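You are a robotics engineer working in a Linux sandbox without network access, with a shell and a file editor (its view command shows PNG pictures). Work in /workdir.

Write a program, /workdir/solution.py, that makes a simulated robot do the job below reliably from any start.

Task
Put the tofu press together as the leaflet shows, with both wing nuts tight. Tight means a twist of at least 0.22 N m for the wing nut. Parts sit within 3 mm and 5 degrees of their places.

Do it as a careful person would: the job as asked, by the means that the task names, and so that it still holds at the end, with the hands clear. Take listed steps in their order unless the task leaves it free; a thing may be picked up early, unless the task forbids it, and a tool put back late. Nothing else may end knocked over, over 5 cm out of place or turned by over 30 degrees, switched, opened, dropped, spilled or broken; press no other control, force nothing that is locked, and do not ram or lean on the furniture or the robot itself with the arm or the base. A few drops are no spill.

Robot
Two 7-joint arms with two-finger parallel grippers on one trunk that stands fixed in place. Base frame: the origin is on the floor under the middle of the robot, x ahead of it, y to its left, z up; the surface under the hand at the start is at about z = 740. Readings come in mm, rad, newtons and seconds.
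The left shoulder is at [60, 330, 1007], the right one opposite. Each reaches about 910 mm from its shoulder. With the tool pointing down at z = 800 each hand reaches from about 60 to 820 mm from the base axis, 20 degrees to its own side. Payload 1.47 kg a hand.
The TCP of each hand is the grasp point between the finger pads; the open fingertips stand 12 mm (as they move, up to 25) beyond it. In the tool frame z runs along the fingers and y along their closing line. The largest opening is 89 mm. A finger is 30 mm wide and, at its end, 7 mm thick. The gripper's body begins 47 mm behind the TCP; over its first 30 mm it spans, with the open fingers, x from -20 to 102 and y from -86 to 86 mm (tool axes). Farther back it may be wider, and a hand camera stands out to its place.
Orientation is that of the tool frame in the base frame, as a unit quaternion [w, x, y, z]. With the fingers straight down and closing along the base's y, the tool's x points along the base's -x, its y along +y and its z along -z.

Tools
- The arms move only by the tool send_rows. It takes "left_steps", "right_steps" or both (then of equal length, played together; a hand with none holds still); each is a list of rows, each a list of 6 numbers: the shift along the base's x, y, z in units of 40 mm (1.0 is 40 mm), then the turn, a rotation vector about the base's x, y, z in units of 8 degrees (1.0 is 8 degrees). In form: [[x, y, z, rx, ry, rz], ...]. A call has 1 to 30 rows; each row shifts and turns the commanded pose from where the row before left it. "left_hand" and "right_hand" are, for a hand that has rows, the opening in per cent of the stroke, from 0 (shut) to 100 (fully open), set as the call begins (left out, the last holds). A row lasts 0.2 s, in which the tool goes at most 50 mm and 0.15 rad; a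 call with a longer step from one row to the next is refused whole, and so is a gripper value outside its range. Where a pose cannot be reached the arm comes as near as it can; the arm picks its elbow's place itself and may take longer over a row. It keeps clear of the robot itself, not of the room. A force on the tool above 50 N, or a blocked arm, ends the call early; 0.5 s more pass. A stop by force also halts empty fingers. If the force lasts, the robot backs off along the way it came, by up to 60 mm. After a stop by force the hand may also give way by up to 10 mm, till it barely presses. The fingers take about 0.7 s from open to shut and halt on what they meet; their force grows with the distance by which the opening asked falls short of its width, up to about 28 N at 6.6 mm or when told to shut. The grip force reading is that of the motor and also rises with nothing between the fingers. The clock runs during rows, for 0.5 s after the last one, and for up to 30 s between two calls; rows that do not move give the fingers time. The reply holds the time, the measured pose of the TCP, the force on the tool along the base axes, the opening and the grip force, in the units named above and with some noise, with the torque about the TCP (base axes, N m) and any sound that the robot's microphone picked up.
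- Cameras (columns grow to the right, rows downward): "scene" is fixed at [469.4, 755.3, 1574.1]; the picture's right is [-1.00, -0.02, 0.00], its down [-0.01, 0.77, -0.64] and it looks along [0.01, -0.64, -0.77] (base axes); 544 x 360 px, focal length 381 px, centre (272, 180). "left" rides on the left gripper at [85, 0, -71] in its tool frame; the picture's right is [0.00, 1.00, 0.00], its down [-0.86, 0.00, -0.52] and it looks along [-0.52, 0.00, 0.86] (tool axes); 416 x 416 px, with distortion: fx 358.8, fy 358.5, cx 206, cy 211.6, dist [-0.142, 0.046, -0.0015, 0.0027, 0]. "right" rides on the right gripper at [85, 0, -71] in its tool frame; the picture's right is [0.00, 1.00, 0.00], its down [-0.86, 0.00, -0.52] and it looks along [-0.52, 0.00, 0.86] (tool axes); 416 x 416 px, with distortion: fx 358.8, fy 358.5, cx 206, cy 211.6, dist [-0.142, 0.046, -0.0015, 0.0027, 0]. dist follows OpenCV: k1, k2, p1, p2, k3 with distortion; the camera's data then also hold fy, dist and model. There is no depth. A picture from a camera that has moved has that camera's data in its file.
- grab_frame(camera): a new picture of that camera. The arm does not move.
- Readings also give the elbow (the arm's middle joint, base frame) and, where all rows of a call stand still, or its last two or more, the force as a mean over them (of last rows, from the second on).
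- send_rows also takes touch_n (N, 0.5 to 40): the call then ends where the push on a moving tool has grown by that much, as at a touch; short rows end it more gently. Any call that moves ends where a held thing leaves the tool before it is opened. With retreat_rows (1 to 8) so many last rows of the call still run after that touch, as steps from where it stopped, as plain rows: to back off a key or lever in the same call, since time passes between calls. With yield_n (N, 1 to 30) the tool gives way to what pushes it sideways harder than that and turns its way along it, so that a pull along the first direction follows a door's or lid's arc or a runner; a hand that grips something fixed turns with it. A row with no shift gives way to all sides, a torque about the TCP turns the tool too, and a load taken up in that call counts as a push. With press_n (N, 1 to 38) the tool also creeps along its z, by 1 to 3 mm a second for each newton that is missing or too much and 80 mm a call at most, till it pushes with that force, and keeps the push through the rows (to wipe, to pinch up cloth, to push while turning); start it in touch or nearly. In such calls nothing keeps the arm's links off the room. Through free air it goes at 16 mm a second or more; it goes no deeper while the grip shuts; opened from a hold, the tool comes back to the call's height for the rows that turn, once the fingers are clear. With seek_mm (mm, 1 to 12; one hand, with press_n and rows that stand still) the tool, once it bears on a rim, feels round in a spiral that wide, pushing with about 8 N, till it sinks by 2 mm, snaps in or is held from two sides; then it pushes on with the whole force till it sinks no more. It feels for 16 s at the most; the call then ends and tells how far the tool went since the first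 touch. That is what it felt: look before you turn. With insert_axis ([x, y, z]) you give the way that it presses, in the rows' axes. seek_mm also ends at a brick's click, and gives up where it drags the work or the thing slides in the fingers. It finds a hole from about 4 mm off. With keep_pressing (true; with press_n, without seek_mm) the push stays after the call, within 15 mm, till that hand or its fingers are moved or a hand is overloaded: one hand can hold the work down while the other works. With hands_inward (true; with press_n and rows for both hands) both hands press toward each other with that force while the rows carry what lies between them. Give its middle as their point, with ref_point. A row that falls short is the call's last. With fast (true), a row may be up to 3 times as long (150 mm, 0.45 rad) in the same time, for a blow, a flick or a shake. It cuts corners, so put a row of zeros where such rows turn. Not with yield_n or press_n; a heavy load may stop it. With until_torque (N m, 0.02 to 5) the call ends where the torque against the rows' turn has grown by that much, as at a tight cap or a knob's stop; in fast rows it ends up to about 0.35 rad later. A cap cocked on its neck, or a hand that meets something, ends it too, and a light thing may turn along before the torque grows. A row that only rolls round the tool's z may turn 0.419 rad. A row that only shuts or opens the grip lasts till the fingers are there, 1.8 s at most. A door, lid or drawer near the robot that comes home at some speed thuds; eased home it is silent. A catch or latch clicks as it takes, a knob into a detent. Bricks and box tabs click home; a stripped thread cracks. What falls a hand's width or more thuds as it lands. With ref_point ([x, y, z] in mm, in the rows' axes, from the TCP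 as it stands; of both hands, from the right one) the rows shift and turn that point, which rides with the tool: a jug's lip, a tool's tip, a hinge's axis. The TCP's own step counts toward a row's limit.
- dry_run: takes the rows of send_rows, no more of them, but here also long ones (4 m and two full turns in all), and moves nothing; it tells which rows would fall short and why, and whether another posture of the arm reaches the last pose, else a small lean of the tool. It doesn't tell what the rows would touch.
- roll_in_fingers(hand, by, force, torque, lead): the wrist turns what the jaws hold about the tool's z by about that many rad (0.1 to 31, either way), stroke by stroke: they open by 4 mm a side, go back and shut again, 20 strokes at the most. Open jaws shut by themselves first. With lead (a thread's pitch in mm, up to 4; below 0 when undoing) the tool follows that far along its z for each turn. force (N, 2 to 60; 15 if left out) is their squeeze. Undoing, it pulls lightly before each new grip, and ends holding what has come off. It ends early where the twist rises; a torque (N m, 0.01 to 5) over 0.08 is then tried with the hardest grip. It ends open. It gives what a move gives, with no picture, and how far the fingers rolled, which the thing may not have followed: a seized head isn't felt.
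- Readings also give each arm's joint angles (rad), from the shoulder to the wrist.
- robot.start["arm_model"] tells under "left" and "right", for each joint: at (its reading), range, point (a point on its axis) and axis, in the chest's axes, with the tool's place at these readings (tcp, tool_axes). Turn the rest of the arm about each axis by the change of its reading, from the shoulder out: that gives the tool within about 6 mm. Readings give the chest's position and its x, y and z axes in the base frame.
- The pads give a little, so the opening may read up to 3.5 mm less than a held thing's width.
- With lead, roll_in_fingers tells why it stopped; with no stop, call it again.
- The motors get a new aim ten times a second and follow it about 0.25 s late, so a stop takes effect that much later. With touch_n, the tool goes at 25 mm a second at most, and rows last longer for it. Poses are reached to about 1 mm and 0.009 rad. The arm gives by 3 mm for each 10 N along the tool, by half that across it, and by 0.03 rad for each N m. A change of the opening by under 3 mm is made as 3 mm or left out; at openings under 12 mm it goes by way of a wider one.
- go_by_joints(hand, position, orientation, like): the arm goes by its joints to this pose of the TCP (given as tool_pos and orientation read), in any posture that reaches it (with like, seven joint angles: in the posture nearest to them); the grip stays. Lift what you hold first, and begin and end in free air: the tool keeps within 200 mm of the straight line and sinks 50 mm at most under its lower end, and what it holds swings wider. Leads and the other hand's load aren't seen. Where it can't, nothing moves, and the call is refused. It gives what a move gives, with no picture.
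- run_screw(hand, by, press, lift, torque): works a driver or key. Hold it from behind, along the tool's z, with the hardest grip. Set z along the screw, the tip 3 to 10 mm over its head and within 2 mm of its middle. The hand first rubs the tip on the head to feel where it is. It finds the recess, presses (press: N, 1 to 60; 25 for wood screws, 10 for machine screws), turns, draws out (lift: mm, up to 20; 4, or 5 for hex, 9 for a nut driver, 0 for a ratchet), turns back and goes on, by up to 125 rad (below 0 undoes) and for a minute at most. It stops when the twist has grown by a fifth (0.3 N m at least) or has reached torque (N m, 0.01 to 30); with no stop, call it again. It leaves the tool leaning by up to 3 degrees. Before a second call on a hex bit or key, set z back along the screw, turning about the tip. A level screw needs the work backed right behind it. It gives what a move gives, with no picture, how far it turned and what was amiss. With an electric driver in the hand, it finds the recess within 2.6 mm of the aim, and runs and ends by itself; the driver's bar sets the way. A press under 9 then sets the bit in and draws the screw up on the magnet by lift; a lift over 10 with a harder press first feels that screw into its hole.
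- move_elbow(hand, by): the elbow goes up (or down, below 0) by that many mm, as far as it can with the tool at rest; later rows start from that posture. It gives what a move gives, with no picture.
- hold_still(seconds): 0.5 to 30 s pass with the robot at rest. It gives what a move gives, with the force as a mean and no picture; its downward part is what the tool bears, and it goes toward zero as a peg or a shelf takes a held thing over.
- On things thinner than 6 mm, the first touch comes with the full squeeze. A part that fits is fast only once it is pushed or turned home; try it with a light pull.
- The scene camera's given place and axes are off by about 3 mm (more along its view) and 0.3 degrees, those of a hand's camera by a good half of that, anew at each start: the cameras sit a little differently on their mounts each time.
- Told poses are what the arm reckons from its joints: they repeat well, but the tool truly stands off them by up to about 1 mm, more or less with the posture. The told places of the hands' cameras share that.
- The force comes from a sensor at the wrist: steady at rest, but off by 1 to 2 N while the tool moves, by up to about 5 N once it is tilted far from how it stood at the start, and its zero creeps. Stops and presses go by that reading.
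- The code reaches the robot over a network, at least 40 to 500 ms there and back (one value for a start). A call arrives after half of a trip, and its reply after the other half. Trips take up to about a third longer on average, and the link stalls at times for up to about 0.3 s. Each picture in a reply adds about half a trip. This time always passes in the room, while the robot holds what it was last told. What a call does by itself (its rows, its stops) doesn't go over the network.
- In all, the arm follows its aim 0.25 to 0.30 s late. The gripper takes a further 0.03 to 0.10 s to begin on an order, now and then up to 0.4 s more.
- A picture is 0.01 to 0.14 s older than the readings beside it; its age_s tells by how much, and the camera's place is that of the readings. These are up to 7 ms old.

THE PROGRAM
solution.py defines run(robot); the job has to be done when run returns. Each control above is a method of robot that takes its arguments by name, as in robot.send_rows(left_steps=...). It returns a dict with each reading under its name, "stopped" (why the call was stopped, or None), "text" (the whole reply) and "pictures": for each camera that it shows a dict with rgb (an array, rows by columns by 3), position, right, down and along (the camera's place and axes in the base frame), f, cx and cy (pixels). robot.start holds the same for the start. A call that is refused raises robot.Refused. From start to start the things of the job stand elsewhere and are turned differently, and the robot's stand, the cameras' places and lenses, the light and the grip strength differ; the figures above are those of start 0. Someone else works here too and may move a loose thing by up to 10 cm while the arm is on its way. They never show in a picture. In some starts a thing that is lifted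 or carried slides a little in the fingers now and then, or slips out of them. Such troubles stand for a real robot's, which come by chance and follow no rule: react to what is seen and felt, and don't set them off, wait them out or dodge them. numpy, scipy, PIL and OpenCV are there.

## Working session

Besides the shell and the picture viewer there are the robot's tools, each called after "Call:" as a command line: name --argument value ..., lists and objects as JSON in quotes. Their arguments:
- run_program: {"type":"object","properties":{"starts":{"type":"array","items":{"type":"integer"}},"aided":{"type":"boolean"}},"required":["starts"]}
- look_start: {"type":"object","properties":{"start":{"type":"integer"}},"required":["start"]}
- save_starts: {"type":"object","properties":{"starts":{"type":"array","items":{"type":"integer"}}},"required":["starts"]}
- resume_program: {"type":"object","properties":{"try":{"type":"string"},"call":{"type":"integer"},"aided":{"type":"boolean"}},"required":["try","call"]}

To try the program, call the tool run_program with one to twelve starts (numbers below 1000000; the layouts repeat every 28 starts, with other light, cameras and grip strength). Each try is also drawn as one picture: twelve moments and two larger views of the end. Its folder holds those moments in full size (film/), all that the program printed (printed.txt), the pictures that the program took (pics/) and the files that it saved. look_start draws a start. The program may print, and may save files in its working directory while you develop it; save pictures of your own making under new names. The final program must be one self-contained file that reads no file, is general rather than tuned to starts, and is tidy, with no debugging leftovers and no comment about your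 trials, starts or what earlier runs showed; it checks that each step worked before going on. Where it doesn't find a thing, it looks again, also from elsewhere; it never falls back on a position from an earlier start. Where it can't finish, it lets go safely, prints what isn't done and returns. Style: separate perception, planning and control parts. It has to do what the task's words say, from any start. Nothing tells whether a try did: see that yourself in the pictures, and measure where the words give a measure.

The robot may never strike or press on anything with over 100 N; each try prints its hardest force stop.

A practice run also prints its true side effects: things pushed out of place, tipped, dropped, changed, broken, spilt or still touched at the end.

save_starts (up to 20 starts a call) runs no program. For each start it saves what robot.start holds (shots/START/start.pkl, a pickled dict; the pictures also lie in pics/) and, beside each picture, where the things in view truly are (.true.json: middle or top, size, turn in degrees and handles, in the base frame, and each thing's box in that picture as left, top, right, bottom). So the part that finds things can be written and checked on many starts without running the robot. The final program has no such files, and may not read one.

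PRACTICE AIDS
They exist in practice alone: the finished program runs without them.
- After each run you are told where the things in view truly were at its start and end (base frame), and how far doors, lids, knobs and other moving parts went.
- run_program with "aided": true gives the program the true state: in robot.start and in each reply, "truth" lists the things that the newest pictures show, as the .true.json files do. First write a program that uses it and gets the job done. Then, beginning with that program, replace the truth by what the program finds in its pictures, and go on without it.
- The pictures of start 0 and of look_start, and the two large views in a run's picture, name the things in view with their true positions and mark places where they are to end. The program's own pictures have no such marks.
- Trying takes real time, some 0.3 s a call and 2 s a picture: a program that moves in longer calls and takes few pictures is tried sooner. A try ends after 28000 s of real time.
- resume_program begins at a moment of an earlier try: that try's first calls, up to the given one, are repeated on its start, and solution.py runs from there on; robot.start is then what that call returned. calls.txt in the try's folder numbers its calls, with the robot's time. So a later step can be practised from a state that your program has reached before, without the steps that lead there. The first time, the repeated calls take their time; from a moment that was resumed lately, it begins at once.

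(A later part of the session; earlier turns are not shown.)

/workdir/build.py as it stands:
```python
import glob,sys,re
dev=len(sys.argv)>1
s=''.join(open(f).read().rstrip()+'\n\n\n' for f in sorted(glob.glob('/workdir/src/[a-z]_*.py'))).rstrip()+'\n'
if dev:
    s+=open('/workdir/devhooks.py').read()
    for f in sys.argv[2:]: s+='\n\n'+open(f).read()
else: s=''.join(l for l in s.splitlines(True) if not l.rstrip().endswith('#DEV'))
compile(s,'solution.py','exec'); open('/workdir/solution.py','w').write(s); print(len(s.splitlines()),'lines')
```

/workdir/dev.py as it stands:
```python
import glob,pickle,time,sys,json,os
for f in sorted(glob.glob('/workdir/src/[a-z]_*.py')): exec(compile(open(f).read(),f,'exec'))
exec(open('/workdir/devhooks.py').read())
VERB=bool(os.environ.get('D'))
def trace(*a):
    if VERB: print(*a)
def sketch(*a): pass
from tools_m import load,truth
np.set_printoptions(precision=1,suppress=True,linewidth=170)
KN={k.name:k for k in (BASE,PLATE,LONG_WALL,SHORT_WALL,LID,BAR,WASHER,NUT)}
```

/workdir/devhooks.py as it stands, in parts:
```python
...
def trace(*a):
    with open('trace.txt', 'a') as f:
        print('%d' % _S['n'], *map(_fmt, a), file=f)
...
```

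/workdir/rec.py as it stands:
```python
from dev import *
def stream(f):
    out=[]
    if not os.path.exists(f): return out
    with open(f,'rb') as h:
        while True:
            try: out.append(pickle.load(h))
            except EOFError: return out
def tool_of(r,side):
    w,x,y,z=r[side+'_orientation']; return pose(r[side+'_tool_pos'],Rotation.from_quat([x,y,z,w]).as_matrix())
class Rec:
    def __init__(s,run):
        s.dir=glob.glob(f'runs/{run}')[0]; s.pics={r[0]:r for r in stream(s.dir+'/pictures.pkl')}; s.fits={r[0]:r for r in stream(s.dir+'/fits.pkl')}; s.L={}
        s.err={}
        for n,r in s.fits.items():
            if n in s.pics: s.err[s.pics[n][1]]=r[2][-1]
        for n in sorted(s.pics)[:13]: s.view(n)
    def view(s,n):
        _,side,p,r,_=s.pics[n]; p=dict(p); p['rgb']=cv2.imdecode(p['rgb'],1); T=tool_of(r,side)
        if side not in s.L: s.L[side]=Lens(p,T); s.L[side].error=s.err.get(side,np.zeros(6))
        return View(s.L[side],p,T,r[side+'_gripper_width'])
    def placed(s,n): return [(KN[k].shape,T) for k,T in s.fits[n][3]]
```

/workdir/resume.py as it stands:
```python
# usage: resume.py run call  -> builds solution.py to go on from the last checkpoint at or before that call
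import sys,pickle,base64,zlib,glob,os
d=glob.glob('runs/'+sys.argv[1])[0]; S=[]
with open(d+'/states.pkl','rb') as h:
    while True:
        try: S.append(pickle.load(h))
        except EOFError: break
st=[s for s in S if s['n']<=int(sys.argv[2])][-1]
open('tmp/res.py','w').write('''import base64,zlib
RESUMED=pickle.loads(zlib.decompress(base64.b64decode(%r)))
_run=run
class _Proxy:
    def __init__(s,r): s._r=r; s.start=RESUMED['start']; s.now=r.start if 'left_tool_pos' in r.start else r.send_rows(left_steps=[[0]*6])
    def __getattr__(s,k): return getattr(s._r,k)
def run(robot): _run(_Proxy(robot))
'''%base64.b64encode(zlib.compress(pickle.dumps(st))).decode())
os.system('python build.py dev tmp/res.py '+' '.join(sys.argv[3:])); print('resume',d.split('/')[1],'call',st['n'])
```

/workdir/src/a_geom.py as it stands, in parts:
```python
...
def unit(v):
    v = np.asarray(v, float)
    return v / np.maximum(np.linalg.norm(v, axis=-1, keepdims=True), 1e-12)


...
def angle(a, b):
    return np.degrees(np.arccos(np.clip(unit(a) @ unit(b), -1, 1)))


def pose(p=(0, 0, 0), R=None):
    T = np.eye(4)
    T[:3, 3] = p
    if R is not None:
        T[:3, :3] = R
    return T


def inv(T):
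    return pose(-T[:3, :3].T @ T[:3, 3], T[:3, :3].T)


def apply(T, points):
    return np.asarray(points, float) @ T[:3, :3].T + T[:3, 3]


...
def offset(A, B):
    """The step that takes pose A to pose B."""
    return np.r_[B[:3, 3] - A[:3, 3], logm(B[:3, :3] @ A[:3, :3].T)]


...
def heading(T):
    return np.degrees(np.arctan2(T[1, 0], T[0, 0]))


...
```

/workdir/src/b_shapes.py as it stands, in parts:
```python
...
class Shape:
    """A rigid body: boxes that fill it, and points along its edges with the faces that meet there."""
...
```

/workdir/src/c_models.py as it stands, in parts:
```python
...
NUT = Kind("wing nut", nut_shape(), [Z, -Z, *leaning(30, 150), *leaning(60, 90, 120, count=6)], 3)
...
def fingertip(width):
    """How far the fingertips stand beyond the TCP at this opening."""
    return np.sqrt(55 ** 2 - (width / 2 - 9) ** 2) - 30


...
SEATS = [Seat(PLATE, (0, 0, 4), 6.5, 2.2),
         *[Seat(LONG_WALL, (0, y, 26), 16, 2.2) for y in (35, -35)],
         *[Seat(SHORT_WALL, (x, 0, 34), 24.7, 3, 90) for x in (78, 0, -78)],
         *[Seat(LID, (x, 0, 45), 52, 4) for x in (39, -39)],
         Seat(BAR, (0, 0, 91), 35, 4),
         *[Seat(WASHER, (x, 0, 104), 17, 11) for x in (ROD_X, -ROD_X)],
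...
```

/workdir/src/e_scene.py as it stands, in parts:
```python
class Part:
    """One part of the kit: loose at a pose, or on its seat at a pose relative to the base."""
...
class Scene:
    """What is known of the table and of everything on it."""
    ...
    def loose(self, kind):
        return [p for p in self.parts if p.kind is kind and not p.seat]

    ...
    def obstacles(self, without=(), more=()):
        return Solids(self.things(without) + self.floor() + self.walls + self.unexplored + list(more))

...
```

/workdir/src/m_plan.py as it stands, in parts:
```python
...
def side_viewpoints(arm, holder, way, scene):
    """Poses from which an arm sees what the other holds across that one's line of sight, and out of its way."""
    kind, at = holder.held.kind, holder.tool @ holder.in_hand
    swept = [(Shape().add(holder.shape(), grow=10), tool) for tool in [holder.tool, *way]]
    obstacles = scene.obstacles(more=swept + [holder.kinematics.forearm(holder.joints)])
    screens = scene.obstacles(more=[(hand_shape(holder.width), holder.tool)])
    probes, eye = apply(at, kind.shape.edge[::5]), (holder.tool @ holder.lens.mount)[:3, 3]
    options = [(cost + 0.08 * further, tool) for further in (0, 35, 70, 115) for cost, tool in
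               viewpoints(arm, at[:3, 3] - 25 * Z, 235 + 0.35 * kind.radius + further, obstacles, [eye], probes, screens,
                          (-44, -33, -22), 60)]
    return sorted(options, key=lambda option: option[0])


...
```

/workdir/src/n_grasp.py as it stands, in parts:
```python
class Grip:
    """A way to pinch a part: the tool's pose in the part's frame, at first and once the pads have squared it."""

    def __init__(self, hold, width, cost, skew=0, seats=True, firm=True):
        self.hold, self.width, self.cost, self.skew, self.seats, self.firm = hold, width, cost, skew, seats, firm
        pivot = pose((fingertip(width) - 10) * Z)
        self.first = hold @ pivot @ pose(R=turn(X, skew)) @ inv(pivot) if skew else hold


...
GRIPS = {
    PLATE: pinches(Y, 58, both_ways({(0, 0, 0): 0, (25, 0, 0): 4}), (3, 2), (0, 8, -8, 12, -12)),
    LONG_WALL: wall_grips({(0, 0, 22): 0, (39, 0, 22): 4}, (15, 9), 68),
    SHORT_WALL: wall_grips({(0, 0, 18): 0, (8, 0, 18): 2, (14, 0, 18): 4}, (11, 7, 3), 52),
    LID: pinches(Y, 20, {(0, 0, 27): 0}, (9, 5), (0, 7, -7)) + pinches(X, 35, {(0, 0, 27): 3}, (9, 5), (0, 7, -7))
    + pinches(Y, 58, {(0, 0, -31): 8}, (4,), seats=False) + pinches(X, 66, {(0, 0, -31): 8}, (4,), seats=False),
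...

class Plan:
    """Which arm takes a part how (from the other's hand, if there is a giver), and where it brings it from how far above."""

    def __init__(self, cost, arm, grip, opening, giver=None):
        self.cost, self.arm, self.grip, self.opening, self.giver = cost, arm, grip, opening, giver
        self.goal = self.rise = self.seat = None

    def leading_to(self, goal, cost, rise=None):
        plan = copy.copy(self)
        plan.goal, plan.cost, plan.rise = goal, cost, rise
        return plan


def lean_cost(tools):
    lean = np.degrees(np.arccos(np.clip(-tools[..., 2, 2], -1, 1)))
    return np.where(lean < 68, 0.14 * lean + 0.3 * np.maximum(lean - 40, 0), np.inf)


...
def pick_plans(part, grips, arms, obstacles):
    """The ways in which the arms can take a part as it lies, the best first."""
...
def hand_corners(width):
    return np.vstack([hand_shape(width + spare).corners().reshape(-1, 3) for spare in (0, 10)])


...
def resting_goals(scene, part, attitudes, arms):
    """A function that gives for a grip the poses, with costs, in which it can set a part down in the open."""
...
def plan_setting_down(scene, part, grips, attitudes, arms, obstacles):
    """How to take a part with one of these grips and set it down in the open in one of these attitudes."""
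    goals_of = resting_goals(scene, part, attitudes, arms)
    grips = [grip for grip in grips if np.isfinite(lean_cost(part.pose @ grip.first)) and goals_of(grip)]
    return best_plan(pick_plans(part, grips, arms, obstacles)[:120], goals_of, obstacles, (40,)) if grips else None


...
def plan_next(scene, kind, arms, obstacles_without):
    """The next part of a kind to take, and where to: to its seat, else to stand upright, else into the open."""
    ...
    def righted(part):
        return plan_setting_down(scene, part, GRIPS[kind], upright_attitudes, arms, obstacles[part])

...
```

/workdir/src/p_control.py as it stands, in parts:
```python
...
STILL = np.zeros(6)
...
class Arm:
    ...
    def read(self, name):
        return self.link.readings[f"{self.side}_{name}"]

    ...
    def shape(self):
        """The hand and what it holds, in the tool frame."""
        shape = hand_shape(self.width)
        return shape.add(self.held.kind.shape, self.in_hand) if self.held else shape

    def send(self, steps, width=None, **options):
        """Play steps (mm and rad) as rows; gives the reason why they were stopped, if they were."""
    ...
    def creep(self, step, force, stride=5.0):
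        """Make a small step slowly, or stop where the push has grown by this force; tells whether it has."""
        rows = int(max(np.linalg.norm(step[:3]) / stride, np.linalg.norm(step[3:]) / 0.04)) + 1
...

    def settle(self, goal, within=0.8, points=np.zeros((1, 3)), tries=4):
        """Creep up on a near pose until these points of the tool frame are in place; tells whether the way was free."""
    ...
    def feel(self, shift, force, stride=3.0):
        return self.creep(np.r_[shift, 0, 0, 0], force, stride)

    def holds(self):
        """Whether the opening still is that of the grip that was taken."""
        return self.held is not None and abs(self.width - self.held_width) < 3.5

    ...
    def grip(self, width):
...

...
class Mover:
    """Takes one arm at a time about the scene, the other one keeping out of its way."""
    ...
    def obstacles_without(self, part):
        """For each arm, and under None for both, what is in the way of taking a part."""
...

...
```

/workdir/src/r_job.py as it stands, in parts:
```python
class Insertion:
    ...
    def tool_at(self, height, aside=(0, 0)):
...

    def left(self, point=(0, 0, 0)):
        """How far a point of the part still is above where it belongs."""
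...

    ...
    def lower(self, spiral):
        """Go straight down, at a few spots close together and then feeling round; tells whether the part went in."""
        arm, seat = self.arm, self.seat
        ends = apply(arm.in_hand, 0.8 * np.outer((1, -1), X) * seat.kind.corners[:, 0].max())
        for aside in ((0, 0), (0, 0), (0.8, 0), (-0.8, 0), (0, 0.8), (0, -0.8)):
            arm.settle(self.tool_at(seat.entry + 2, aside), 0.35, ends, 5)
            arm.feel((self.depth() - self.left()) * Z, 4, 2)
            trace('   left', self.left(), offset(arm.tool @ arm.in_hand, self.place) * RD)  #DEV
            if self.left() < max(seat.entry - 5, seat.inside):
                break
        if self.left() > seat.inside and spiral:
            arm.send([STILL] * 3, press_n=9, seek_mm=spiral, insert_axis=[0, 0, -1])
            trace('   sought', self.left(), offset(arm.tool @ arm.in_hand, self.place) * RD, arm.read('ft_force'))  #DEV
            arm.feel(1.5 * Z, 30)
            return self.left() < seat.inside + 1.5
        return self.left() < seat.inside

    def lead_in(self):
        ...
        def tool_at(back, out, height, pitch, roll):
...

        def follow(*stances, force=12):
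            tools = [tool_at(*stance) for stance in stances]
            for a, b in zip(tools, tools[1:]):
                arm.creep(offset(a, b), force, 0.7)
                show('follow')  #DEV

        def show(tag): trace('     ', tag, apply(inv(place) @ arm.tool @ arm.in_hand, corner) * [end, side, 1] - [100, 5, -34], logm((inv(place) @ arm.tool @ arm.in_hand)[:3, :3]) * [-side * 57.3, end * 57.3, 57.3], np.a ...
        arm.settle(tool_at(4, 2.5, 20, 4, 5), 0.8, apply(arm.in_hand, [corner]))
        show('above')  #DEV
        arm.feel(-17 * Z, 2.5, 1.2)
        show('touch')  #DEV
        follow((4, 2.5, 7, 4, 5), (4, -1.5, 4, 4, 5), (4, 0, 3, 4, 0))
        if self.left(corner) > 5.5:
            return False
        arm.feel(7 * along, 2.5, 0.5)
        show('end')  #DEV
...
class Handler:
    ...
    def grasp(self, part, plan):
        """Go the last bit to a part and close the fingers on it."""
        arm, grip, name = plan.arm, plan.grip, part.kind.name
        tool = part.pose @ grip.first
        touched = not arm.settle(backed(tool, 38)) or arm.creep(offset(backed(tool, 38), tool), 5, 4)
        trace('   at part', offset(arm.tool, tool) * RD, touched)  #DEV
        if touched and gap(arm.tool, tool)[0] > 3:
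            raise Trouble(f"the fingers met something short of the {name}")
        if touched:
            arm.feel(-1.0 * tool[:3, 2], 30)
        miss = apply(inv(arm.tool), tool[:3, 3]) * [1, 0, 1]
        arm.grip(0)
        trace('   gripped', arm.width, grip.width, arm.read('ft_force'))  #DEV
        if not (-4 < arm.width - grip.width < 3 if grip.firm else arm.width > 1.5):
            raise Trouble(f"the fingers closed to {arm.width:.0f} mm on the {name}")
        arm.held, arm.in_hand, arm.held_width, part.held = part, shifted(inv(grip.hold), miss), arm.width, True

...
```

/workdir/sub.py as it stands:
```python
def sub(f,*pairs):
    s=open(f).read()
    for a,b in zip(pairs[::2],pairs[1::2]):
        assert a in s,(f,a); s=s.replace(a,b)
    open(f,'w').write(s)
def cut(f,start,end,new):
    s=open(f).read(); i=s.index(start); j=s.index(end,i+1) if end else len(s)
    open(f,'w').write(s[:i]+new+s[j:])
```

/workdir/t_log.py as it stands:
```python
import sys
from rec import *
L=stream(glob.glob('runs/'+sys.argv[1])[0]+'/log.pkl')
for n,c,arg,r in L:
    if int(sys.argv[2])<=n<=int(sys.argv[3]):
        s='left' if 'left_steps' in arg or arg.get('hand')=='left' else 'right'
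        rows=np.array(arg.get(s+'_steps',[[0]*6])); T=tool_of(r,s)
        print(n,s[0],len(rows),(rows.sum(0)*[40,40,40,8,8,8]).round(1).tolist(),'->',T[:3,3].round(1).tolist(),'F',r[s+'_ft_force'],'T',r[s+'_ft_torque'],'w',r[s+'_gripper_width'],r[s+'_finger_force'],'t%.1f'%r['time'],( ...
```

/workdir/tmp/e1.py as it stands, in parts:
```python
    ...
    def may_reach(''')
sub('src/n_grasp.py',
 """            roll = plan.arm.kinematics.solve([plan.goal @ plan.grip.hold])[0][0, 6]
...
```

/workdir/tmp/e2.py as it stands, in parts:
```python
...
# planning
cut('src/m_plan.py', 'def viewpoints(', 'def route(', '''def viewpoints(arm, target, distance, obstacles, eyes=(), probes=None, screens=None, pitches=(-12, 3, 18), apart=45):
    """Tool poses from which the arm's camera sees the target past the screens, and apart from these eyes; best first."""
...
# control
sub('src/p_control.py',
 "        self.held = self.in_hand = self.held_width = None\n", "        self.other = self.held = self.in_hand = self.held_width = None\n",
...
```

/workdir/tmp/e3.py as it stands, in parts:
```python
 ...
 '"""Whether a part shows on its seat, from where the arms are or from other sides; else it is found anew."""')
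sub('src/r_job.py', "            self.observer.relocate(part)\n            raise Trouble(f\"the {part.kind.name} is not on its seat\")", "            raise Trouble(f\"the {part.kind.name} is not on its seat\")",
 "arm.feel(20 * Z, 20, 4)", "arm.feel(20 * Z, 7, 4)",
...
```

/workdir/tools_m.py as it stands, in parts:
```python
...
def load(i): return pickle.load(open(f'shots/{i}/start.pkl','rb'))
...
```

```bash
cd /workdir && cut -c1-170 runs/015_start3/trace.txt | grep -v "follow\|found\|twist\|above\|touch\|at part\|gripped\|confirm" | awk '{ if ($2=="press" && $3=="q") next; print }' | sed 's/  */ /g' | head -150
```

```text
51 long wall SEAT left cost 2.2 [594.7 243.3 787.7] tilt 0.17 lean 0.17 0.05 w 10 skew 0 firm True to [514.1 -51.4 801.8] 0.05
66 held q 0.82 311 [1.7 0.2 0.6 0.2 -0.2 0.1] 2
69 held q 0.83 375 [-0.3 0.1 -0.5 0.1 0.1 0.1] 2
74 end [3.9 -0.2 3.3] [0.1 4.0 -0.2] [0.3 -0.1 0.3] [0.9 -0.2 0.0]
76 left 3.7 [-0.1 -3.3 -3.7 0.7 -0.0 0.3]
84 held q 0.84 320 [-0.2 0.0 -0.1 -0.1 -3.0 -0.1] 2
87 held q 0.83 385 [0.1 0.1 -0.3 0.2 0.0 0.1] 2
93 end [-1.5 0.7 2.6] [-0.0 4.2 -0.4] [-0.5 1.3 -0.1] [-0.4 -0.8 -0.5]
95 left 0.58 [-0.1 0.7 -0.6 0.5 0.4 0.2]
99 seated? q 0.84 442 [-0.4 0.1 -0.0 -0.3 -0.0 -0.1]
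99 long wall SEAT left cost 3.5 [674.7 243.3 787.7] tilt 0.17 lean 0.17 0.02 w 10 skew 0 firm True to [583.9 -51.6 801.8] 0.02
114 held q 0.85 356 [2.2 0.4 0.1 0.4 0.1 0.1] 2
117 held q 0.85 312 [-0.6 0.2 -0.2 -0.2 0.1 -0.0] 2
123 end [-0.1 -0.6 2.9] [0.1 4.2 -0.0] [-1.2 0.8 -0.4] [-0.4 0.2 0.0]
125 left 0.40 [-0.5 -0.5 -0.4 0.5 -0.4 0.1]
129 seated? q 0.87 421 [0.5 -0.6 0.1 -0.2 0.0 -0.1]
129 short wall SEAT right cost 2.7 [674.9 -295.8 779.5] tilt 0.17 lean 0.17 0.05 w 10 skew 0 firm True to [548.7 -51.4 810.0] 0.05
142 held q 0.72 254 [0.4 0.1 0.4 -0.0 -0.1 0.1] 2
145 held q 0.77 225 [0.2 0.1 -0.3 0.1 -0.1 -0.0] 2
151 left 0.44 [-0.5 0.5 -0.4 -0.1 -0.1 0.1]
155 seated? q 0.82 260 [-0.5 -0.4 0.1 -0.0 0.2 -0.1]
163 review nylon washer [397.0 -61.0 758.0] q 0.82 p 0.81 n 197
163 review nylon washer [410.0 122.0 758.0] q 0.79 p 0.83 n 199
163 short wall SEAT right cost 14.7 [523.8 -297.2 779.5] tilt 0.07 lean 30.0 30.0 w 10 skew 0 firm True to [550.6 27.4 809.7] 0.01
179 held q 0.71 221 [-0.8 -0.5 0.3 -0.1 0.3 0.0] 2
182 held q 0.67 226 [0.2 -0.2 -0.6 0.1 -0.2 0.1] 2
188 left 0.55 [0.1 -0.2 -0.5 -0.1 0.1 0.3]
192 seated? q 0.81 268 [0.3 0.4 0.1 -0.1 0.0 -0.2]
200 review nylon washer [396.0 -62.0 758.0] q 0.81 p 0.78 n 197
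200 review nylon washer [410.0 123.0 758.0] q 0.78 p 0.84 n 199
207 review pressing lid [473.0 -445.0 791.0] q 0.73 p 0.90 n 551
207 review nylon washer [396.0 -62.0 758.0] q 0.81 p 0.84 n 196
207 review wing nut [455.0 -351.0 765.0] q 0.82 p 0.47 n 555
207 short wall SEAT right cost 17.2 [600.5 -295.7 779.7] tilt 0.18 lean 29.8 30.1 w 10 skew 0 firm True to [550.6 -128.7 809.8] 0.07
221 held q 0.74 225 [-0.2 0.2 0.2 -0.2 0.2 0.0] 2
224 held q 0.78 219 [-0.1 -0.0 -0.1 0.0 0.1 0.0] 2
226 left 0.29 [-0.1 0.3 -0.3 -0.0 0.0 -0.2]
230 seated? q 0.91 220 [-0.1 0.1 -0.0 0.0 0.0 0.1]
230 pressing lid SEAT right cost 1.2 [473.3 -444.7 790.8] tilt 0.25 lean 0.25 0.04 w 20 skew 0 firm True to [550.4 -89.8 820.6] 0.04
243 held q 0.66 319 [-1.4 0.3 -0.0 -0.0 -0.1 0.0] 2
246 held q 0.64 317 [-0.3 0.2 0.1 0.1 -0.2 0.1] 2
250 left 0.04 [-1.0 0.0 -0.0 0.3 -0.1 -0.3]
254 seated? q 0.69 193 [-0.4 -1.2 0.1 0.1 0.1 0.3]
254 pressing lid SEAT right cost 3.3 [686.8 -440.9 790.8] tilt 0.13 lean 0.13 0.03 w 20 skew 0 firm True to [550.5 -11.7 820.4] 0.03
268 held q 0.74 332 [-0.9 0.7 0.1 0.2 -0.2 0.1] 2
271 held q 0.61 323 [0.5 -0.2 -0.0 -0.0 0.1 -0.1] 2
273 left 0.62 [-0.4 -0.4 -0.6 0.1 0.2 0.3]
277 seated? q 0.58 195 [-0.1 -0.2 -0.1 0.1 0.1 -0.3]
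277 press bar SEAT right cost 6.1 [674.5 -51.8 762.8] tilt 0.32 lean 0.32 0.02 w 30 skew 0 firm True to [550.5 -50.8 866.4] 0.02
290 held q 0.85 278 [-0.4 0.4 0.2 -0.3 0.3 -0.0] 2
293 held q 0.86 300 [-0.6 0.3 -0.3 -0.2 -0.1 0.1] 2
299 left 1.3 [-0.8 -1.1 -1.3 0.2 0.1 0.2]
303 seated? q 0.83 370 [0.8 -0.7 0.1 -0.4 0.0 -0.2]
318 inspect nylon washer [397.6 -60.6 757.6] ((0 0.82 0.77) (0 0.82 0.77) (21 0.48 0.72) (20 0.38 0.69))
331 inspect nylon washer [411.8 123.4 757.5] ((0 0.77 0.69) (0 0.77 0.68) (22 0.37 0.60) (24 0.39 0.56))
331 nylon washer SEAT right cost 11.3 [397.6 -60.6 757.6] tilt 0.07 lean 0.07 0.04 w 24.5 skew 0 firm True to [550.6 -176.0 879.4] 0.04
342 held q 0.43 86 [-1.2 0.1 -0.1 -0.0 -0.2 -0.0] 2
342 slid q 0.44 86 [-1.4 0.2 0.0 -0.0 -0.6 -0.0]
345 held q 0.55 86 [0.1 0.1 -0.4 -0.0 -0.5 -0.1] 2
351 left 0.72 [0.4 -0.8 -0.7 -0.1 -0.2 -0.1]
355 seated? q 0.80 120 [0.3 -0.3 0.2 -0.3 0.8 -0.0]
355 nylon washer SEAT left cost 11.7 [411.8 123.4 757.5] tilt 0.03 lean 0.03 0.05 w 24.5 skew 0 firm True to [550.9 74.3 879.5] 0.05
368 held q 0.50 88 [0.7 0.3 0.1 0.0 -0.3 0.0] 2
371 held q 0.60 96 [0.1 0.2 -0.6 0.0 -0.2 0.0] 2
376 left 1.6 [-0.3 0.2 -1.6 0.0 0.4 -0.2]
380 seated? q 0.77 118 [-0.5 -0.5 0.0 0.5 0.3 -0.0]
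389 inspect wing nut [455.4 -350.4 764.5] ((0 0.80 0.86) (0 0.80 0.86) (0 0.80 0.85) (0 0.80 0.85))
396 inspect wing nut [598.1 -416.1 761.1] ((90 0.74 0.83) (89 0.74 0.83) (90 0.74 0.83) (78 0.48 0.73))
396 wing nut SEAT right cost 5.6 [455.4 -350.4 764.5] tilt 0.05 lean 0.05 0.09 w 15.5 skew 0 firm True to [548.7 -176.8 895.4] 0.09
408 held q 0.66 249 [-0.5 0.6 -0.5 0.1 -1.2 -0.5] 2
411 held q 0.68 253 [0.3 0.1 -0.2 -0.1 -0.6 0.1] 2
417 left 8.0 [0.4 -0.5 -8.0 0.1 0.3 0.1]
419 turned 7.3 (-1.2 2.9 3.3) 0.04
421 pulled True 7.3 (-1.4 2.5 0.70)
424 seated? q 0.74 166 [-0.1 0.5 6.8 0.1 -0.0 -13.4]
426 seated? q 0.75 196 [-0.1 0.3 6.9 0.5 -0.0 -14.0]
435 stroke 88.2 False 0 False (-2.1 -3.4 0.60) 0.03 41.6
439 stroke 177.9 False 0 False (-2.4 -0.90 0.30) 0.03 41.6
443 stroke 180 False 0 False (-3.5 -0.60 0.90) 0.03 41.6
447 stroke 179.9 False 0 False (-2.7 -1.3 0.30) 0.02 41.6
451 stroke 179.2 False 0 False (-2.5 -1.4 0.80) 0.04 41.6
455 stroke 180 False 0 False (-1.9 -3.0 0.90) 0.04 41.6
459 stroke 180 False 0 False (-0.20 0.20 0.00) -0.04 42.0
463 stroke 180 False 0 False (-2.6 -0.90 -0.10) -0.01 42.0
467 stroke 180 False 0 False (0.90 0.10 0.30) -0.01 42.0
471 stroke 101.9 False 0 False (0.40 0.60 0.00) -0.05 42.0
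473 wing nut DOWN right cost 50.1 [598.1 -416.1 761.1] tilt 89.4 lean 0.00 0.00 w 34.0 skew 0 firm False to [444.4 -291.3 761.2] 89.4
491 guess wing nut [445.0 -291.0 761.0] q 0.79 p 0.80 n 596
498 inspect wing nut [445.2 -290.8 761.3] ((89 0.75 0.72) (89 0.75 0.72) (84 0.57 0.66) (66 0.41 0.61))
498 wing nut DOWN right cost 51.2 [445.2 -290.8 761.3] tilt 89.5 lean 0.00 0.00 w 36.0 skew 0 firm False to [444.4 -291.3 761.2] 89.5
519 guess wing nut [447.0 -292.0 761.0] q 0.77 p 0.84 n 599
527 inspect wing nut [446.3 -292.5 761.2] ((90 0.77 0.86) (90 0.77 0.86) (90 0.77 0.86) (87 0.69 0.86))
527 wing nut DOWN left cost 49.8 [446.3 -292.5 761.2] tilt 90.2 lean 15.8 0.00 w 22 skew 0 firm True to [609.9 248.5 760.6] 90.0
548 guess wing nut [613.0 249.0 761.0] q 0.74 p 0.79 n 506
556 inspect wing nut [612.4 249.2 761.7] ((89 0.66 0.32) (89 0.66 0.32) (89 0.66 0.32) (89 0.66 0.32))
556 wing nut DOWN left cost 42.7 [612.4 249.2 761.7] tilt 88.9 lean 0.00 0.00 w 34.0 skew 0 firm False to [609.9 248.5 761.3] 88.9
575 guess wing nut [608.0 249.0 761.0] q 0.74 p 0.84 n 576
582 inspect wing nut [607.5 248.7 762.0] ((90 0.73 0.61) (90 0.72 0.61) (90 0.72 0.61) (90 0.72 0.61))
582 wing nut DOWN left cost 43.9 [607.5 248.7 762.0] tilt 89.6 lean 0.00 0.00 w 36.0 skew 0 firm False to [609.9 248.5 761.2] 89.6
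604 guess wing nut [609.0 249.0 762.0] q 0.73 p 0.74 n 571
611 inspect wing nut [609.6 248.6 761.9] ((89 0.70 0.61) (89 0.70 0.61) (89 0.70 0.61) (89 0.71 0.61))
611 wing nut DOWN left cost 49.4 [609.6 248.6 761.9] tilt 89.2 lean 0.00 0.00 w 34.0 skew 0 firm False to [609.9 248.5 761.2] 89.2
631 guess wing nut [610.0 248.0 762.0] q 0.64 p 0.29 n 565
638 inspect wing nut [610.1 248.0 761.6] ((89 0.67 0.81) (89 0.67 0.81) (89 0.67 0.81) (89 0.67 0.81))
638 wing nut DOWN left cost 53.4 [610.1 248.0 761.6] tilt 89.2 lean 0.00 0.00 w 32.0 skew 0 firm False to [609.9 248.5 761.2] 89.2
658 guess wing nut [608.0 250.0 762.0] q 0.36 p 0.36 n 552
665 inspect wing nut [606.7 251.0 762.0] ((90 0.66 0.59) (90 0.67 0.59) (90 0.67 0.59) (90 0.67 0.59))
665 wing nut DOWN left cost 52.2 [606.7 251.0 762.0] tilt 89.7 lean 15.8 0.00 w 22 skew 0 firm True to [609.9 248.5 760.6] 90.0
688 guess wing nut [607.0 247.0 761.0] q 0.72 p 0.84 n 515
695 inspect wing nut [607.5 246.9 761.7] ((91 0.67 0.86) (91 0.67 0.86) (91 0.67 0.86) (91 0.67 0.86))
695 wing nut DOWN left cost 55.9 [607.5 246.9 761.7] tilt 90.7 lean 0.00 0.00 w 36.0 skew 0 firm False to [609.9 248.5 761.1] 90.7
713 guess wing nut [608.0 246.0 762.0] q 0.70 p 0.73 n 576
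720 inspect wing nut [608.4 246.1 762.1] ((89 0.71 0.64) (89 0.71 0.64) (89 0.71 0.64) (89 0.71 0.64))
720 wing nut DOWN left cost 57.2 [608.4 246.1 762.1] tilt 89.4 lean 0.91 0.91 w 22 skew 0 firm True to [609.9 248.5 761.2] 89.4
738 guess wing nut [611.0 245.0 762.0] q 0.65 p 0.25 n 590
```

```bash
cd /workdir && grep -n "^7[0-9] \|^6[6-9] \|^8[4-9] \|^9[0-5] " runs/015_start3/trace.txt | cut -d: -f2- | cut -c1-150; python t_log.py 015_start3 20 26 | cut -c1-220
```

```text
66    press q 0.85 [0.1 -0.3 -0.1 0.0 -0.0 0.0]
66    held q 0.82 311 [1.7 0.2 0.6 0.2 -0.2 0.1] 2
69    press q 0.78 [-0.3 -0.0 0.4 -0.0 -0.1 -0.0]
69    held q 0.83 375 [-0.3 0.1 -0.5 0.1 0.1 0.1] 2
70       above [-4.4 -2.2 20.2] [4.8 4.0 -0.2] [0.1 -0.2 -0.9] [0.0 -0.2 0.0]
71       touch [-3.6 -2.6 7.4] [4.8 3.8 -0.1] [0.2 -0.1 0.8] [0.8 0.1 0.2]
72       follow [-3.3 1.4 3.7] [4.8 3.8 -0.1] [0.1 -0.2 -0.6] [0.2 -0.2 0.0]
73       follow [-3.8 0.1 3.6] [0.2 3.8 -0.3] [-0.0 0.0 0.2] [0.6 -0.4 -0.1]
74       end [3.9 -0.2 3.3] [0.1 4.0 -0.2] [0.3 -0.1 0.3] [0.9 -0.2 0.0]
75       follow [3.2 0.7 4.9] [-0.1 1.7 -0.1] [2.3 -1.0 6.3] [-2.1 0.5 -0.3]
76       follow [2.9 0.6 2.6] [0.0 0.7 -0.3] [0.4 -0.7 2.4] [2.5 0.0 0.4]
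76    left 3.7 [-0.1 -3.3 -3.7 0.7 -0.0 0.3]
84    press q 0.83 [0.2 -0.3 -0.1 0.0 0.1 0.0]
84    held q 0.84 320 [-0.2 0.0 -0.1 -0.1 -3.0 -0.1] 2
87    press q 0.76 [-0.4 -0.2 0.4 -0.0 -0.0 0.0]
87    held q 0.83 385 [0.1 0.1 -0.3 0.2 0.0 0.1] 2
89       above [-3.7 -2.7 20.3] [5.1 4.2 -0.2] [0.3 -0.1 -0.6] [-0.2 -0.2 0.0]
90       touch [-4.2 -2.5 7.6] [4.9 3.8 -0.2] [0.1 -0.1 0.3] [0.7 -0.2 0.0]
91       follow [-3.5 1.5 4.7] [4.7 4.0 -0.2] [-0.1 0.0 0.7] [0.7 -0.3 -0.1]
92       follow [-3.8 0.6 3.5] [-0.0 4.1 -0.3] [0.0 0.8 -0.5] [0.1 -0.7 -0.5]
93       end [-1.5 0.7 2.6] [-0.0 4.2 -0.4] [-0.5 1.3 -0.1] [-0.4 -0.8 -0.5]
94       follow [-1.2 0.5 1.6] [-0.2 1.3 -0.2] [-0.2 2.2 -0.1] [0.0 -1.9 0.0]
95       follow [-1.0 0.6 -0.2] [-0.4 0.5 -0.2] [2.3 0.7 4.1] [-2.0 -0.4 0.1]
95    left 0.58 [-0.1 0.7 -0.6 0.5 0.4 0.2]
```

View /workdir/runs/015_start3/k0069_align.jpg

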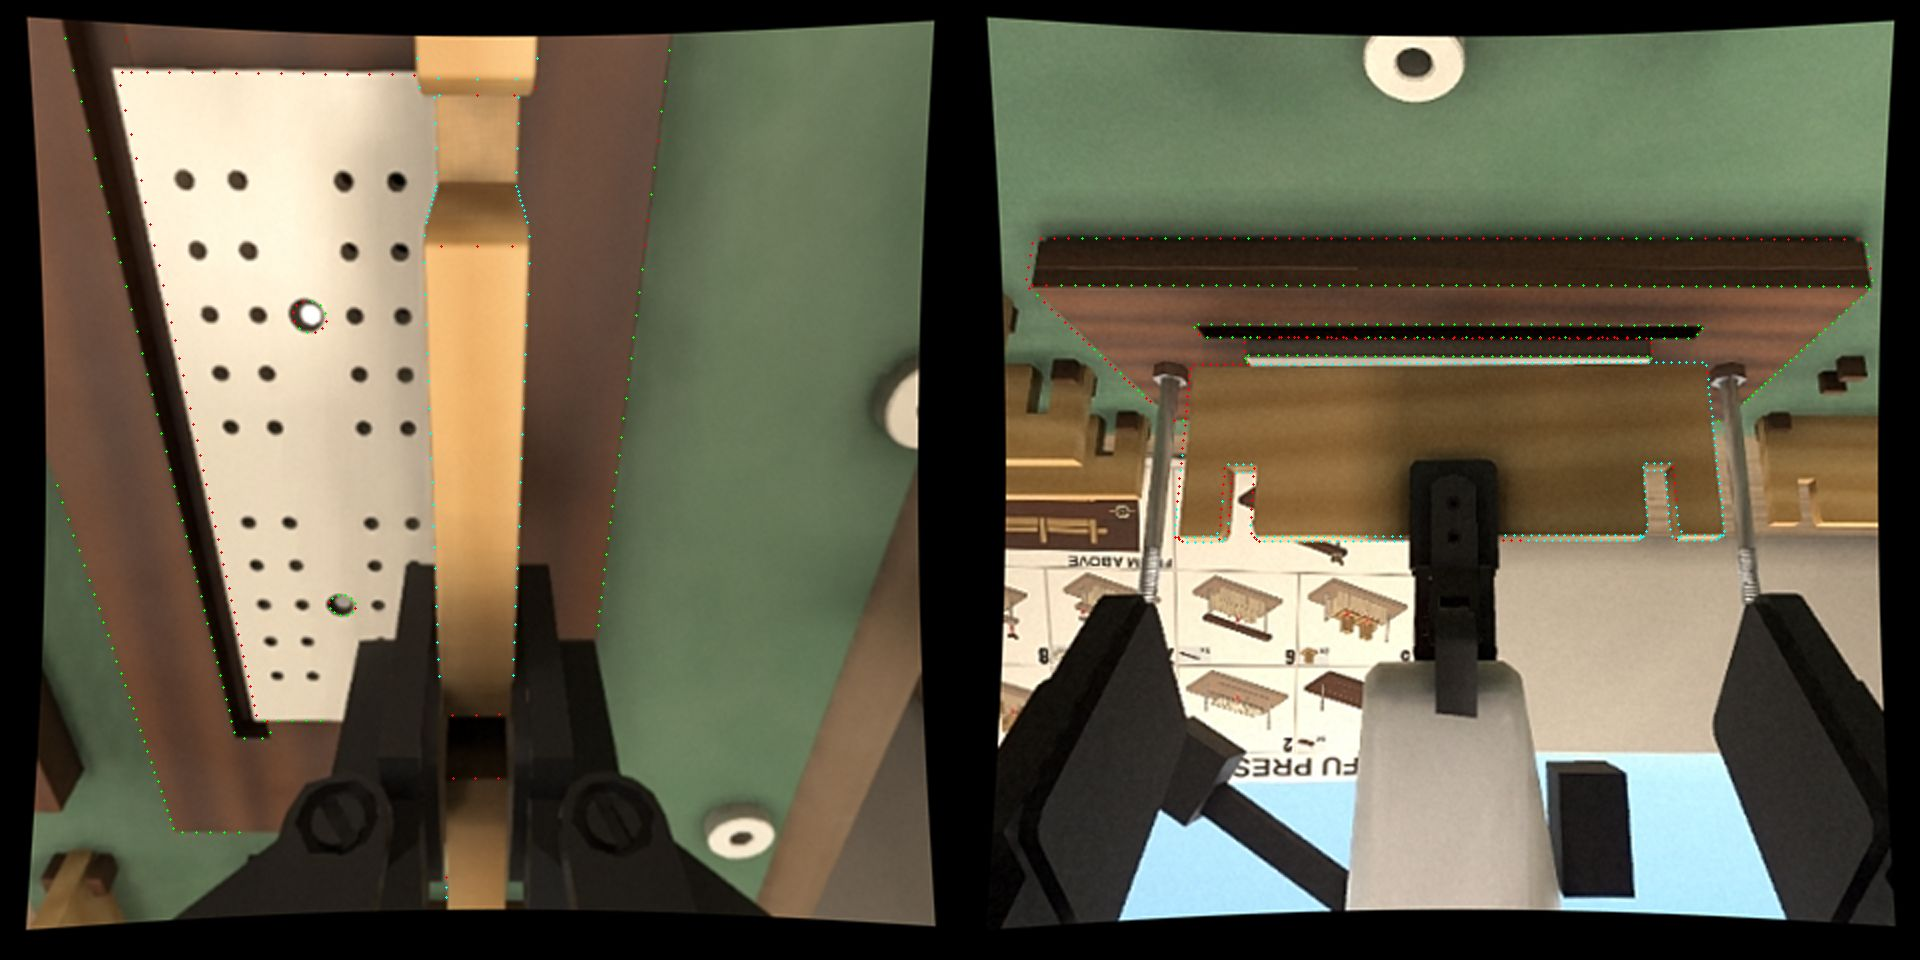

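```bash
cd /workdir && python -c "
import json;d=json.load(open('shots/3/pics/000_left.true.json')) if 0 else None" ; ls shots/3 shots/3/pics; head -c 700 shots/3/pics/*scene.true.json; echo; grep "^12[0-5] \|^11[89] " runs/015_start3/trace.txt | cut -c1-150; grep "^6[7-9] \|^7[0-3] \|^8[0-3] \|^13[2-8] \|^1[56][0-9] " runs/014_start3/trace.txt | grep "follow\|touch\|end\|left" | cut -c1-150
```

```text
shots/3:
pics
start.pkl

shots/3/pics:
000_left.json
000_left.png
000_left.true.json
000_right.json
000_right.png
000_right.true.json
000_scene.json
000_scene.png
000_scene.true.json
{"time_s": 0.0, "things": [{"name": "drain plate", "centre": [505.0, 245.0, 765.0], "size": [166.0, 58.0, 8.0], "yaw": -90.0, "tilt": 0, "foot_top_z": [761.0, 769.0], "box": [208, 247, 273, 324]}, {"name": "long wall", "centre": [595.0, 245.0, 788.0], "size": [200.0, 10.0, 68.0], "yaw": -90.0, "tilt": 0, "foot_top_z": [754.0, 822.0], "box": [170, 216, 231, 309]}, {"name": "long wall", "centre": [675.0, 245.0, 788.0], "size": [200.0, 10.0, 68.0], "yaw": -90.0, "tilt": 0, "foot_top_z": [754.0, 822.0], "box": [136, 204, 201, 292]}, {"name": "short wall", "centre": [525.0, -295.0, 780.0], "size": [114.0, 10.0, 52.0], "yaw": -90.0, "tilt": 0, "foot_top_z": [754.0, 806.0], "box": [319, 112, 339, 1
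119       above [-4.4 -2.8 19.9] [5.1 4.1 0.4] [-0.1 0.1 -0.6] [0.4 -0.2 0.0]
120       touch [-3.9 -2.4 7.2] [5.2 3.7 0.4] [-0.2 0.1 0.3] [0.9 0.0 0.1]
121       follow [-4.0 0.2 3.4] [5.2 4.2 -0.1] [0.5 -1.4 -0.8] [0.3 -1.8 -1.4]
122       follow [-3.7 -0.5 3.7] [0.1 3.8 -0.0] [-0.0 0.3 -0.6] [0.3 -0.1 0.0]
123       end [-0.1 -0.6 2.9] [0.1 4.2 -0.0] [-1.2 0.8 -0.4] [-0.4 0.2 0.0]
124       follow [0.4 -0.9 1.3] [-0.2 1.2 -0.1] [-0.9 0.6 -0.4] [0.1 0.0 -0.1]
125       follow [0.2 -0.5 -0.5] [-0.4 0.5 -0.1] [0.4 0.5 0.2] [-0.6 0.5 0.1]
125    left 0.40 [-0.5 -0.5 -0.4 0.5 -0.4 0.1]
68       touch [-3.8 -2.5 9.7] [5.0 3.8 -0.2] [0.2 -0.2 0.3] [0.7 0.1 0.2]
69       follow [-3.9 0.9 5.9] [5.3 4.3 -0.2] [0.4 -0.1 -0.6] [-0.3 -0.1 0.0]
70       follow [-4.1 0.3 5.1] [-0.0 4.3 -0.2] [0.1 1.5 -0.8] [0.0 -0.6 -0.5]
71       end [1.6 0.0 4.9] [-0.0 4.5 -0.2] [-0.8 0.3 -0.3] [0.1 -0.5 -0.1]
72       follow [2.0 0.5 3.4] [0.2 1.6 -0.2] [-1.7 0.6 0.2] [-0.2 -0.4 0.3]
73       follow [1.9 0.1 1.8] [-0.2 0.4 -0.1] [-1.0 0.1 3.1] [2.1 -0.5 0.3]
73    left 2.4 [0.1 -2.1 -2.4 0.4 0.2 0.1]
81       touch [-3.6 -2.3 9.8] [4.8 3.5 0.2] [0.3 -0.5 0.4] [0.7 -0.3 0.1]
82       follow [-4.7 2.2 6.8] [4.8 4.7 0.3] [-0.4 0.4 3.2] [-3.1 -0.8 0.5]
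83       follow [-5.7 0.4 6.0] [-0.1 4.6 0.1] [-0.3 0.0 3.8] [-3.6 -0.3 -0.1]
133       touch [-3.0 -2.2 7.1] [5.0 3.5 0.4] [-0.1 0.4 -0.1] [-0.6 0.5 0.0]
134       follow [-3.9 0.0 3.2] [5.4 4.2 0.0] [-0.5 -2.1 0.1] [0.0 2.2 -1.5]
135       follow [-3.6 -0.1 2.5] [0.4 4.0 0.2] [0.1 1.1 -0.5] [-0.3 0.4 0.7]
136       end [0.0 -0.2 2.3] [0.3 4.0 0.0] [-1.5 -0.0 -0.5] [0.2 0.3 -0.1]
137       follow [0.5 -0.3 0.5] [0.2 1.0 0.1] [-0.7 0.4 -0.7] [0.8 0.4 0.1]
138       follow [0.5 0.3 -0.9] [-0.1 0.5 0.2] [-0.3 -0.0 0.4] [-1.2 0.3 -0.4]
138    left -0.07 [0.0 0.8 0.1 -0.5 0.1 -0.2]
160       touch [-3.6 -2.4 8.1] [5.2 3.8 0.6] [-0.2 0.3 0.3] [1.0 -0.5 0.1]
161       follow [-4.0 0.0 5.2] [5.2 4.0 0.2] [0.0 -1.9 0.3] [1.6 -1.7 -1.9]
162       follow [-3.8 -0.3 3.8] [-0.1 3.9 0.4] [0.2 0.4 -0.8] [0.0 0.1 0.0]
163       end [0.4 -0.2 3.9] [0.1 4.0 0.4] [-1.0 -0.0 -0.8] [-0.4 -0.6 -0.4]
164       follow [0.5 -0.2 2.4] [-0.2 1.0 0.1] [-1.2 0.6 -0.2] [-0.5 -0.1 -0.5]
165       follow [0.7 -0.4 0.8] [0.2 -0.3 0.1] [-1.1 0.1 2.8] [2.8 0.0 -0.2]
165    left 0.35 [-0.5 -0.6 -0.4 -0.3 0.2 -0.1]
```

```bash
cd /workdir && cat > tmp/e4.py <<'EOF'
from sub import *
sub('src/p_control.py', '''    def holds(self):''', '''    def probe(self, shift, force, step=0.7):
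        """Go by tiny steps until the push against them, read at rest, has grown by this force; tells whether it has."""
        way = unit(shift)
        self.send([STILL] * 2)
        zero = way @ self.read("ft_force")
        for _ in range(round(np.linalg.norm(shift) / step)):
            self.send([np.r_[step * way, 0, 0, 0], STILL, STILL])
            if zero - way @ self.read("ft_force") > force:
                return True
        return False

    def holds(self):''')
cut('src/r_job.py', "        arm.settle(tool_at(4, 2.5, 20, 4, 5)", "        trace('   left'", '''        arm.settle(tool_at(4, 3, 20, 4, 8), 0.8, apply(arm.in_hand, [corner]))
        follow((4, 3, 20, 4, 8), (4, 3, 9.5, 4, 8))
        arm.probe(-4.2 * Z, 0.6)
        show('touch')  #DEV
        arm.probe(7 * inward, 1.1)
        show('side')  #DEV
        follow((4, 0, self.left(corner), 4, 8), (4, 0.5, 3.5, 4, 8), (4, 0.8, 3, 4, 0))
        if self.left(corner) > 5.5:
            return False
        arm.probe(8.4 * along, 1.1)
        show('end')  #DEV
        follow((0, 0, 3, 4, 0), (-0.8, 0, 1, 1, 0), (-0.8, 0, -2, 0, 0))
''')
sub('src/r_job.py', "def follow(*stances, force=12):", "def follow(*stances):", "arm.creep(offset(a, b), force, 0.7)", "arm.creep(offset(a, b), 4, 0.9)")
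sub('src/m_plan.py', '''    options = [(cost + 0.08 * further, tool) for further in (0, 35, 70, 115) for cost, tool in
''', '''    options = [(cost + 0.08 * further + square_on(tool), tool) for further in (0, 35, 70, 115) for cost, tool in
''', '''    options = [(cost + 0.08 * further +''', '''
    def square_on(tool):
        return 0 if kind.small else 14 * np.cos(2 * np.radians(heading(tool) - heading(at))) ** 2

    options = [(cost + 0.08 * further +''')
EOF
python tmp/e4.py; cat > t_state.py <<'EOF'
from rec import *
from types import SimpleNamespace
class FR:
    class Refused(Exception): pass
    def __init__(s,start): s.start=start
def state(run,n):
    st=[s for s in stream(glob.glob('runs/'+run)[0]+'/states.pkl') if s['n']<=n][-1]
    def shapes(L):
        out=[]
        for fr,h,T in L:
            s=Shape(); s.frames,s.halves=fr,h; out.append((s,T))
        return out
    sc=Scene(); m=Mover(FR(st['start']),sc)
    sc.table_z,sc.base,sc.mat,sc.racks,sc.walls,sc.unexplored=st['table_z'],st['base'],st['mat'],shapes(st['racks']),shapes(st['walls']),[]
    for k,T,i,ob,ins in st['parts']:
        p=Part(KN[k],T); p.seat,p.on_base,p.inspected=None if i is None else SEATS[i],ob,ins; sc.parts.append(p)
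    for a,(e,c) in zip(m.arms,st['lens']): a.lens.error,a.lens.mat_colour=e,c
    return sc,m
EOF
cat > tmp/t1.py <<'EOF'
from t_state import *
for n in (473,498,556,611):
    sc,m=state('015_start3',n); part=sc.loose(NUT)[0]; ob=m.obstacles_without(part)
    print(part.pose[:3].round(2), sc.table_z, sc.mat[2,3], apply(part.pose,NUT.shape.edge)[:,2].min())
    goals_of=resting_goals(sc,part,upright_attitudes,m.arms)
    g=[x for x in GRIPS[NUT] if np.isfinite(lean_cost(part.pose@x.first))]; g2=[x for x in g if goals_of(x)]
    print(len(g),len(g2),len(pick_plans(part,g,m.arms,ob)),len(pick_plans(part,g2,m.arms,ob)) if g2 else 0)
    tools=np.array([part.pose@x.first for x in g2]); 
    low=[apply(T,hand_corners(x.width))[:,2].min()-sc.mat[2,3] for T,x in zip(tools,g2)]
    k=np.argsort(low)[::-1][:5]; print([(g2[i].width,round(low[i],1),round(angle(tools[i][:3,2],-Z))) for i in k])
EOF
PYTHONPATH=$PYTHONPATH:/workdir python tmp/t1.py
```

```text
[[   0.7    0.2    0.7  598.1]
 [   0.7    0.2   -0.7 -416.1]
 [  -0.3    1.     0.   761.1]] 739.6367078831909 753.6367078831909 753.3696429178228
654 231 18 0
[(42, np.float64(-3.1), 16), (42, np.float64(-3.1), 16), (42, np.float64(-3.2), 16), (42, np.float64(-3.2), 16), (42, np.float64(-3.2), 16)]
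[[   1.     0.3   -0.1  444.9]
 [  -0.1   -0.    -1.  -291. ]
 [  -0.3    1.     0.   761.4]] 739.6367078831909 753.6367078831909 753.729998559019
654 231 14 0
[(42, np.float64(-2.9), 16), (42, np.float64(-2.9), 16), (42, np.float64(-2.9), 16), (42, np.float64(-2.9), 16), (42, np.float64(-3.0), 16)]
[[ -0.8   0.2  -0.5 612.5]
 [ -0.5   0.1   0.9 249.4]
 [  0.3   1.    0.  761.5]] 739.6367078831909 753.6367078831909 753.7270571347648
654 231 20 0
[(42, np.float64(-2.5), 15), (42, np.float64(-2.5), 15), (42, np.float64(-2.5), 15), (42, np.float64(-2.5), 15), (42, np.float64(-2.6), 15)]
[[ -0.8   0.2  -0.5 609.5]
 [ -0.5   0.1   0.9 248.5]
 [  0.3   1.   -0.  761.8]] 739.6367078831909 753.6367078831909 754.1924818473528
654 231 20 0
[(42, np.float64(-2.3), 15), (42, np.float64(-2.4), 15), (42, np.float64(-2.4), 15), (42, np.float64(-2.4), 15), (42, np.float64(-2.5), 15)]
```

```bash
cd /workdir && cat > tmp/e5.py <<'EOF'
from sub import *
sub('src/n_grasp.py', "skew=0, seats=True, firm=True):\n        self.hold, self.width, self.cost, self.skew, self.seats, self.firm = hold, width, cost, skew, seats, firm\n",
 "skew=0, seats=True, firm=True, grounded=False):\n        self.hold, self.width, self.cost, self.skew = hold, width, cost, skew\n        self.seats, self.firm, self.grounded = seats, firm, grounded\n",
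 "class Plan:\n", '''def tip_grips(part):
    """Level pinches on both wing tips of a nut on its side, with a corner of each pad down on the ground."""
    if part.kind is not NUT or abs(part.pose[2, 2]) > 0.25:
        return []
    across = unit(part.pose[:3, 0] * [1, 1, 0])
    toward = np.cross(across, Z) * np.sign(np.cross(across, Z) @ part.pose[:3, 2])
    grips, ground = [], apply(part.pose, NUT.shape.edge)[:, 2].min()
    for lean, y, height in itertools.product(np.radians(range(20, 51, 5)), (across, -across), (0.7, 1.4, 2.1)):
        z = -np.cos(lean) * Z - np.sin(lean) * toward
        R = np.array([np.cross(y, z), y, z]).T
        corner = np.r_[apply(part.pose, 8.3 * Z)[:2], ground + height]
        tool = pose(corner - R @ [15.5 * np.sign(R[:, 0] @ toward), 0, fingertip(41)], R)
        grips.append(Grip(inv(part.pose) @ tool, 41, 2 * height, seats=False, grounded=True))
    return grips


class Plan:
''',
 "        return plan_setting_down(scene, part, GRIPS[kind], upright_attitudes, arms, obstacles[part])",
 "        return plan_setting_down(scene, part, GRIPS[kind] + tip_grips(part), upright_attitudes, arms, obstacles[part])")
sub('src/r_job.py', '''        if touched:
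            arm.feel(-1.0 * tool[:3, 2], 30)
''', '''        if touched:
            arm.feel(-1.0 * tool[:3, 2], 30)
        if grip.grounded and arm.probe(-4.2 * Z, 0.8):
            arm.feel(1.2 * Z, 30)
''')
EOF
python tmp/e5.py; cat > tmp/t1.py <<'EOF'
from t_state import *
for n in (473,498,556,611):
    sc,m=state('015_start3',n)
    pl,part=plan_next(sc,NUT,m.arms,m.obstacles_without)
    a=part.pose@pl.grip.first; b=pl.goal@pl.grip.hold
    print(part.pose[:3,3].round(),pl.arm.side,pl.cost,pl.grip.width,pl.opening,pl.grip.grounded,pl.grip.cost,angle(a[:3,2],-Z),angle(b[:3,2],-Z),pl.goal[:3,3],angle(pl.goal[:3,2],Z))
EOF
PYTHONPATH=$PYTHONPATH:/workdir python tmp/t1.py; grep -c . runs/015_start3/calls.txt; tail -3 runs/015_start3/calls.txt; sed -n '420,426p' runs/015_start3/calls.txt | cut -c1-200; sed -n '470,476p' runs/015_start3/calls.txt | cut -c1-200
```

```text
[ 598. -416.  761.] right 60.10202764880087 41 55.0 True 1.4 34.999999999999964 30.44296135686402 [609.9 248.5 766.7] 24.000000000000004
[ 445. -291.  761.] right 50.467063233014926 41 55.0 True 1.4 34.999999999999964 30.84262139388316 [609.9 248.5 766.7] 24.000000000000004
[613. 249. 761.] left 43.31272612318044 41 55.0 True 1.4 35.000000000000014 30.5700747450559 [609.9 248.5 766.7] 24.000000000000004
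[609. 249. 762.] left 43.77187716080912 41 55.0 True 1.4 34.99999999999998 31.64917466827284 [609.9 248.5 766.7] 24.000000000000004
741
739 1813.3 s send_rows
740 1814.7 s send_rows
741 1817.7 s send_rows
420 1042.0 s send_rows
421 1044.2 s send_rows
422 1045.7 s send_rows
423 1048.5 s send_rows
424 1048.7 s grab_frame
425 1053.5 s send_rows
426 1053.8 s grab_frame
470 1149.3 s send_rows
471 1152.7 s send_rows
472 1155.0 s send_rows
473 1157.2 s send_rows
474 1163.5 s send_rows
475 1165.8 s send_rows
476 1166.0 s grab_frame
```

```bash
cd /workdir; cat > tr.sh <<'EOF'
#!/bin/bash
# tr.sh run from to [grep -v pattern]
awk -v a=${2:-0} -v b=${3:-99999} '$1+0>=a && $1+0<=b || $1!~/^[0-9]+$/' runs/$1/trace.txt | grep -v "${4:-follow\|found\|twist\|above\|at part\|press q\|review}" | sed 's/  */ /g' | cut -c1-165
EOF
chmod +x tr.sh; python resume.py 015_start3 473
```

```text
2587 lines
resume 015_start3 call 473
```

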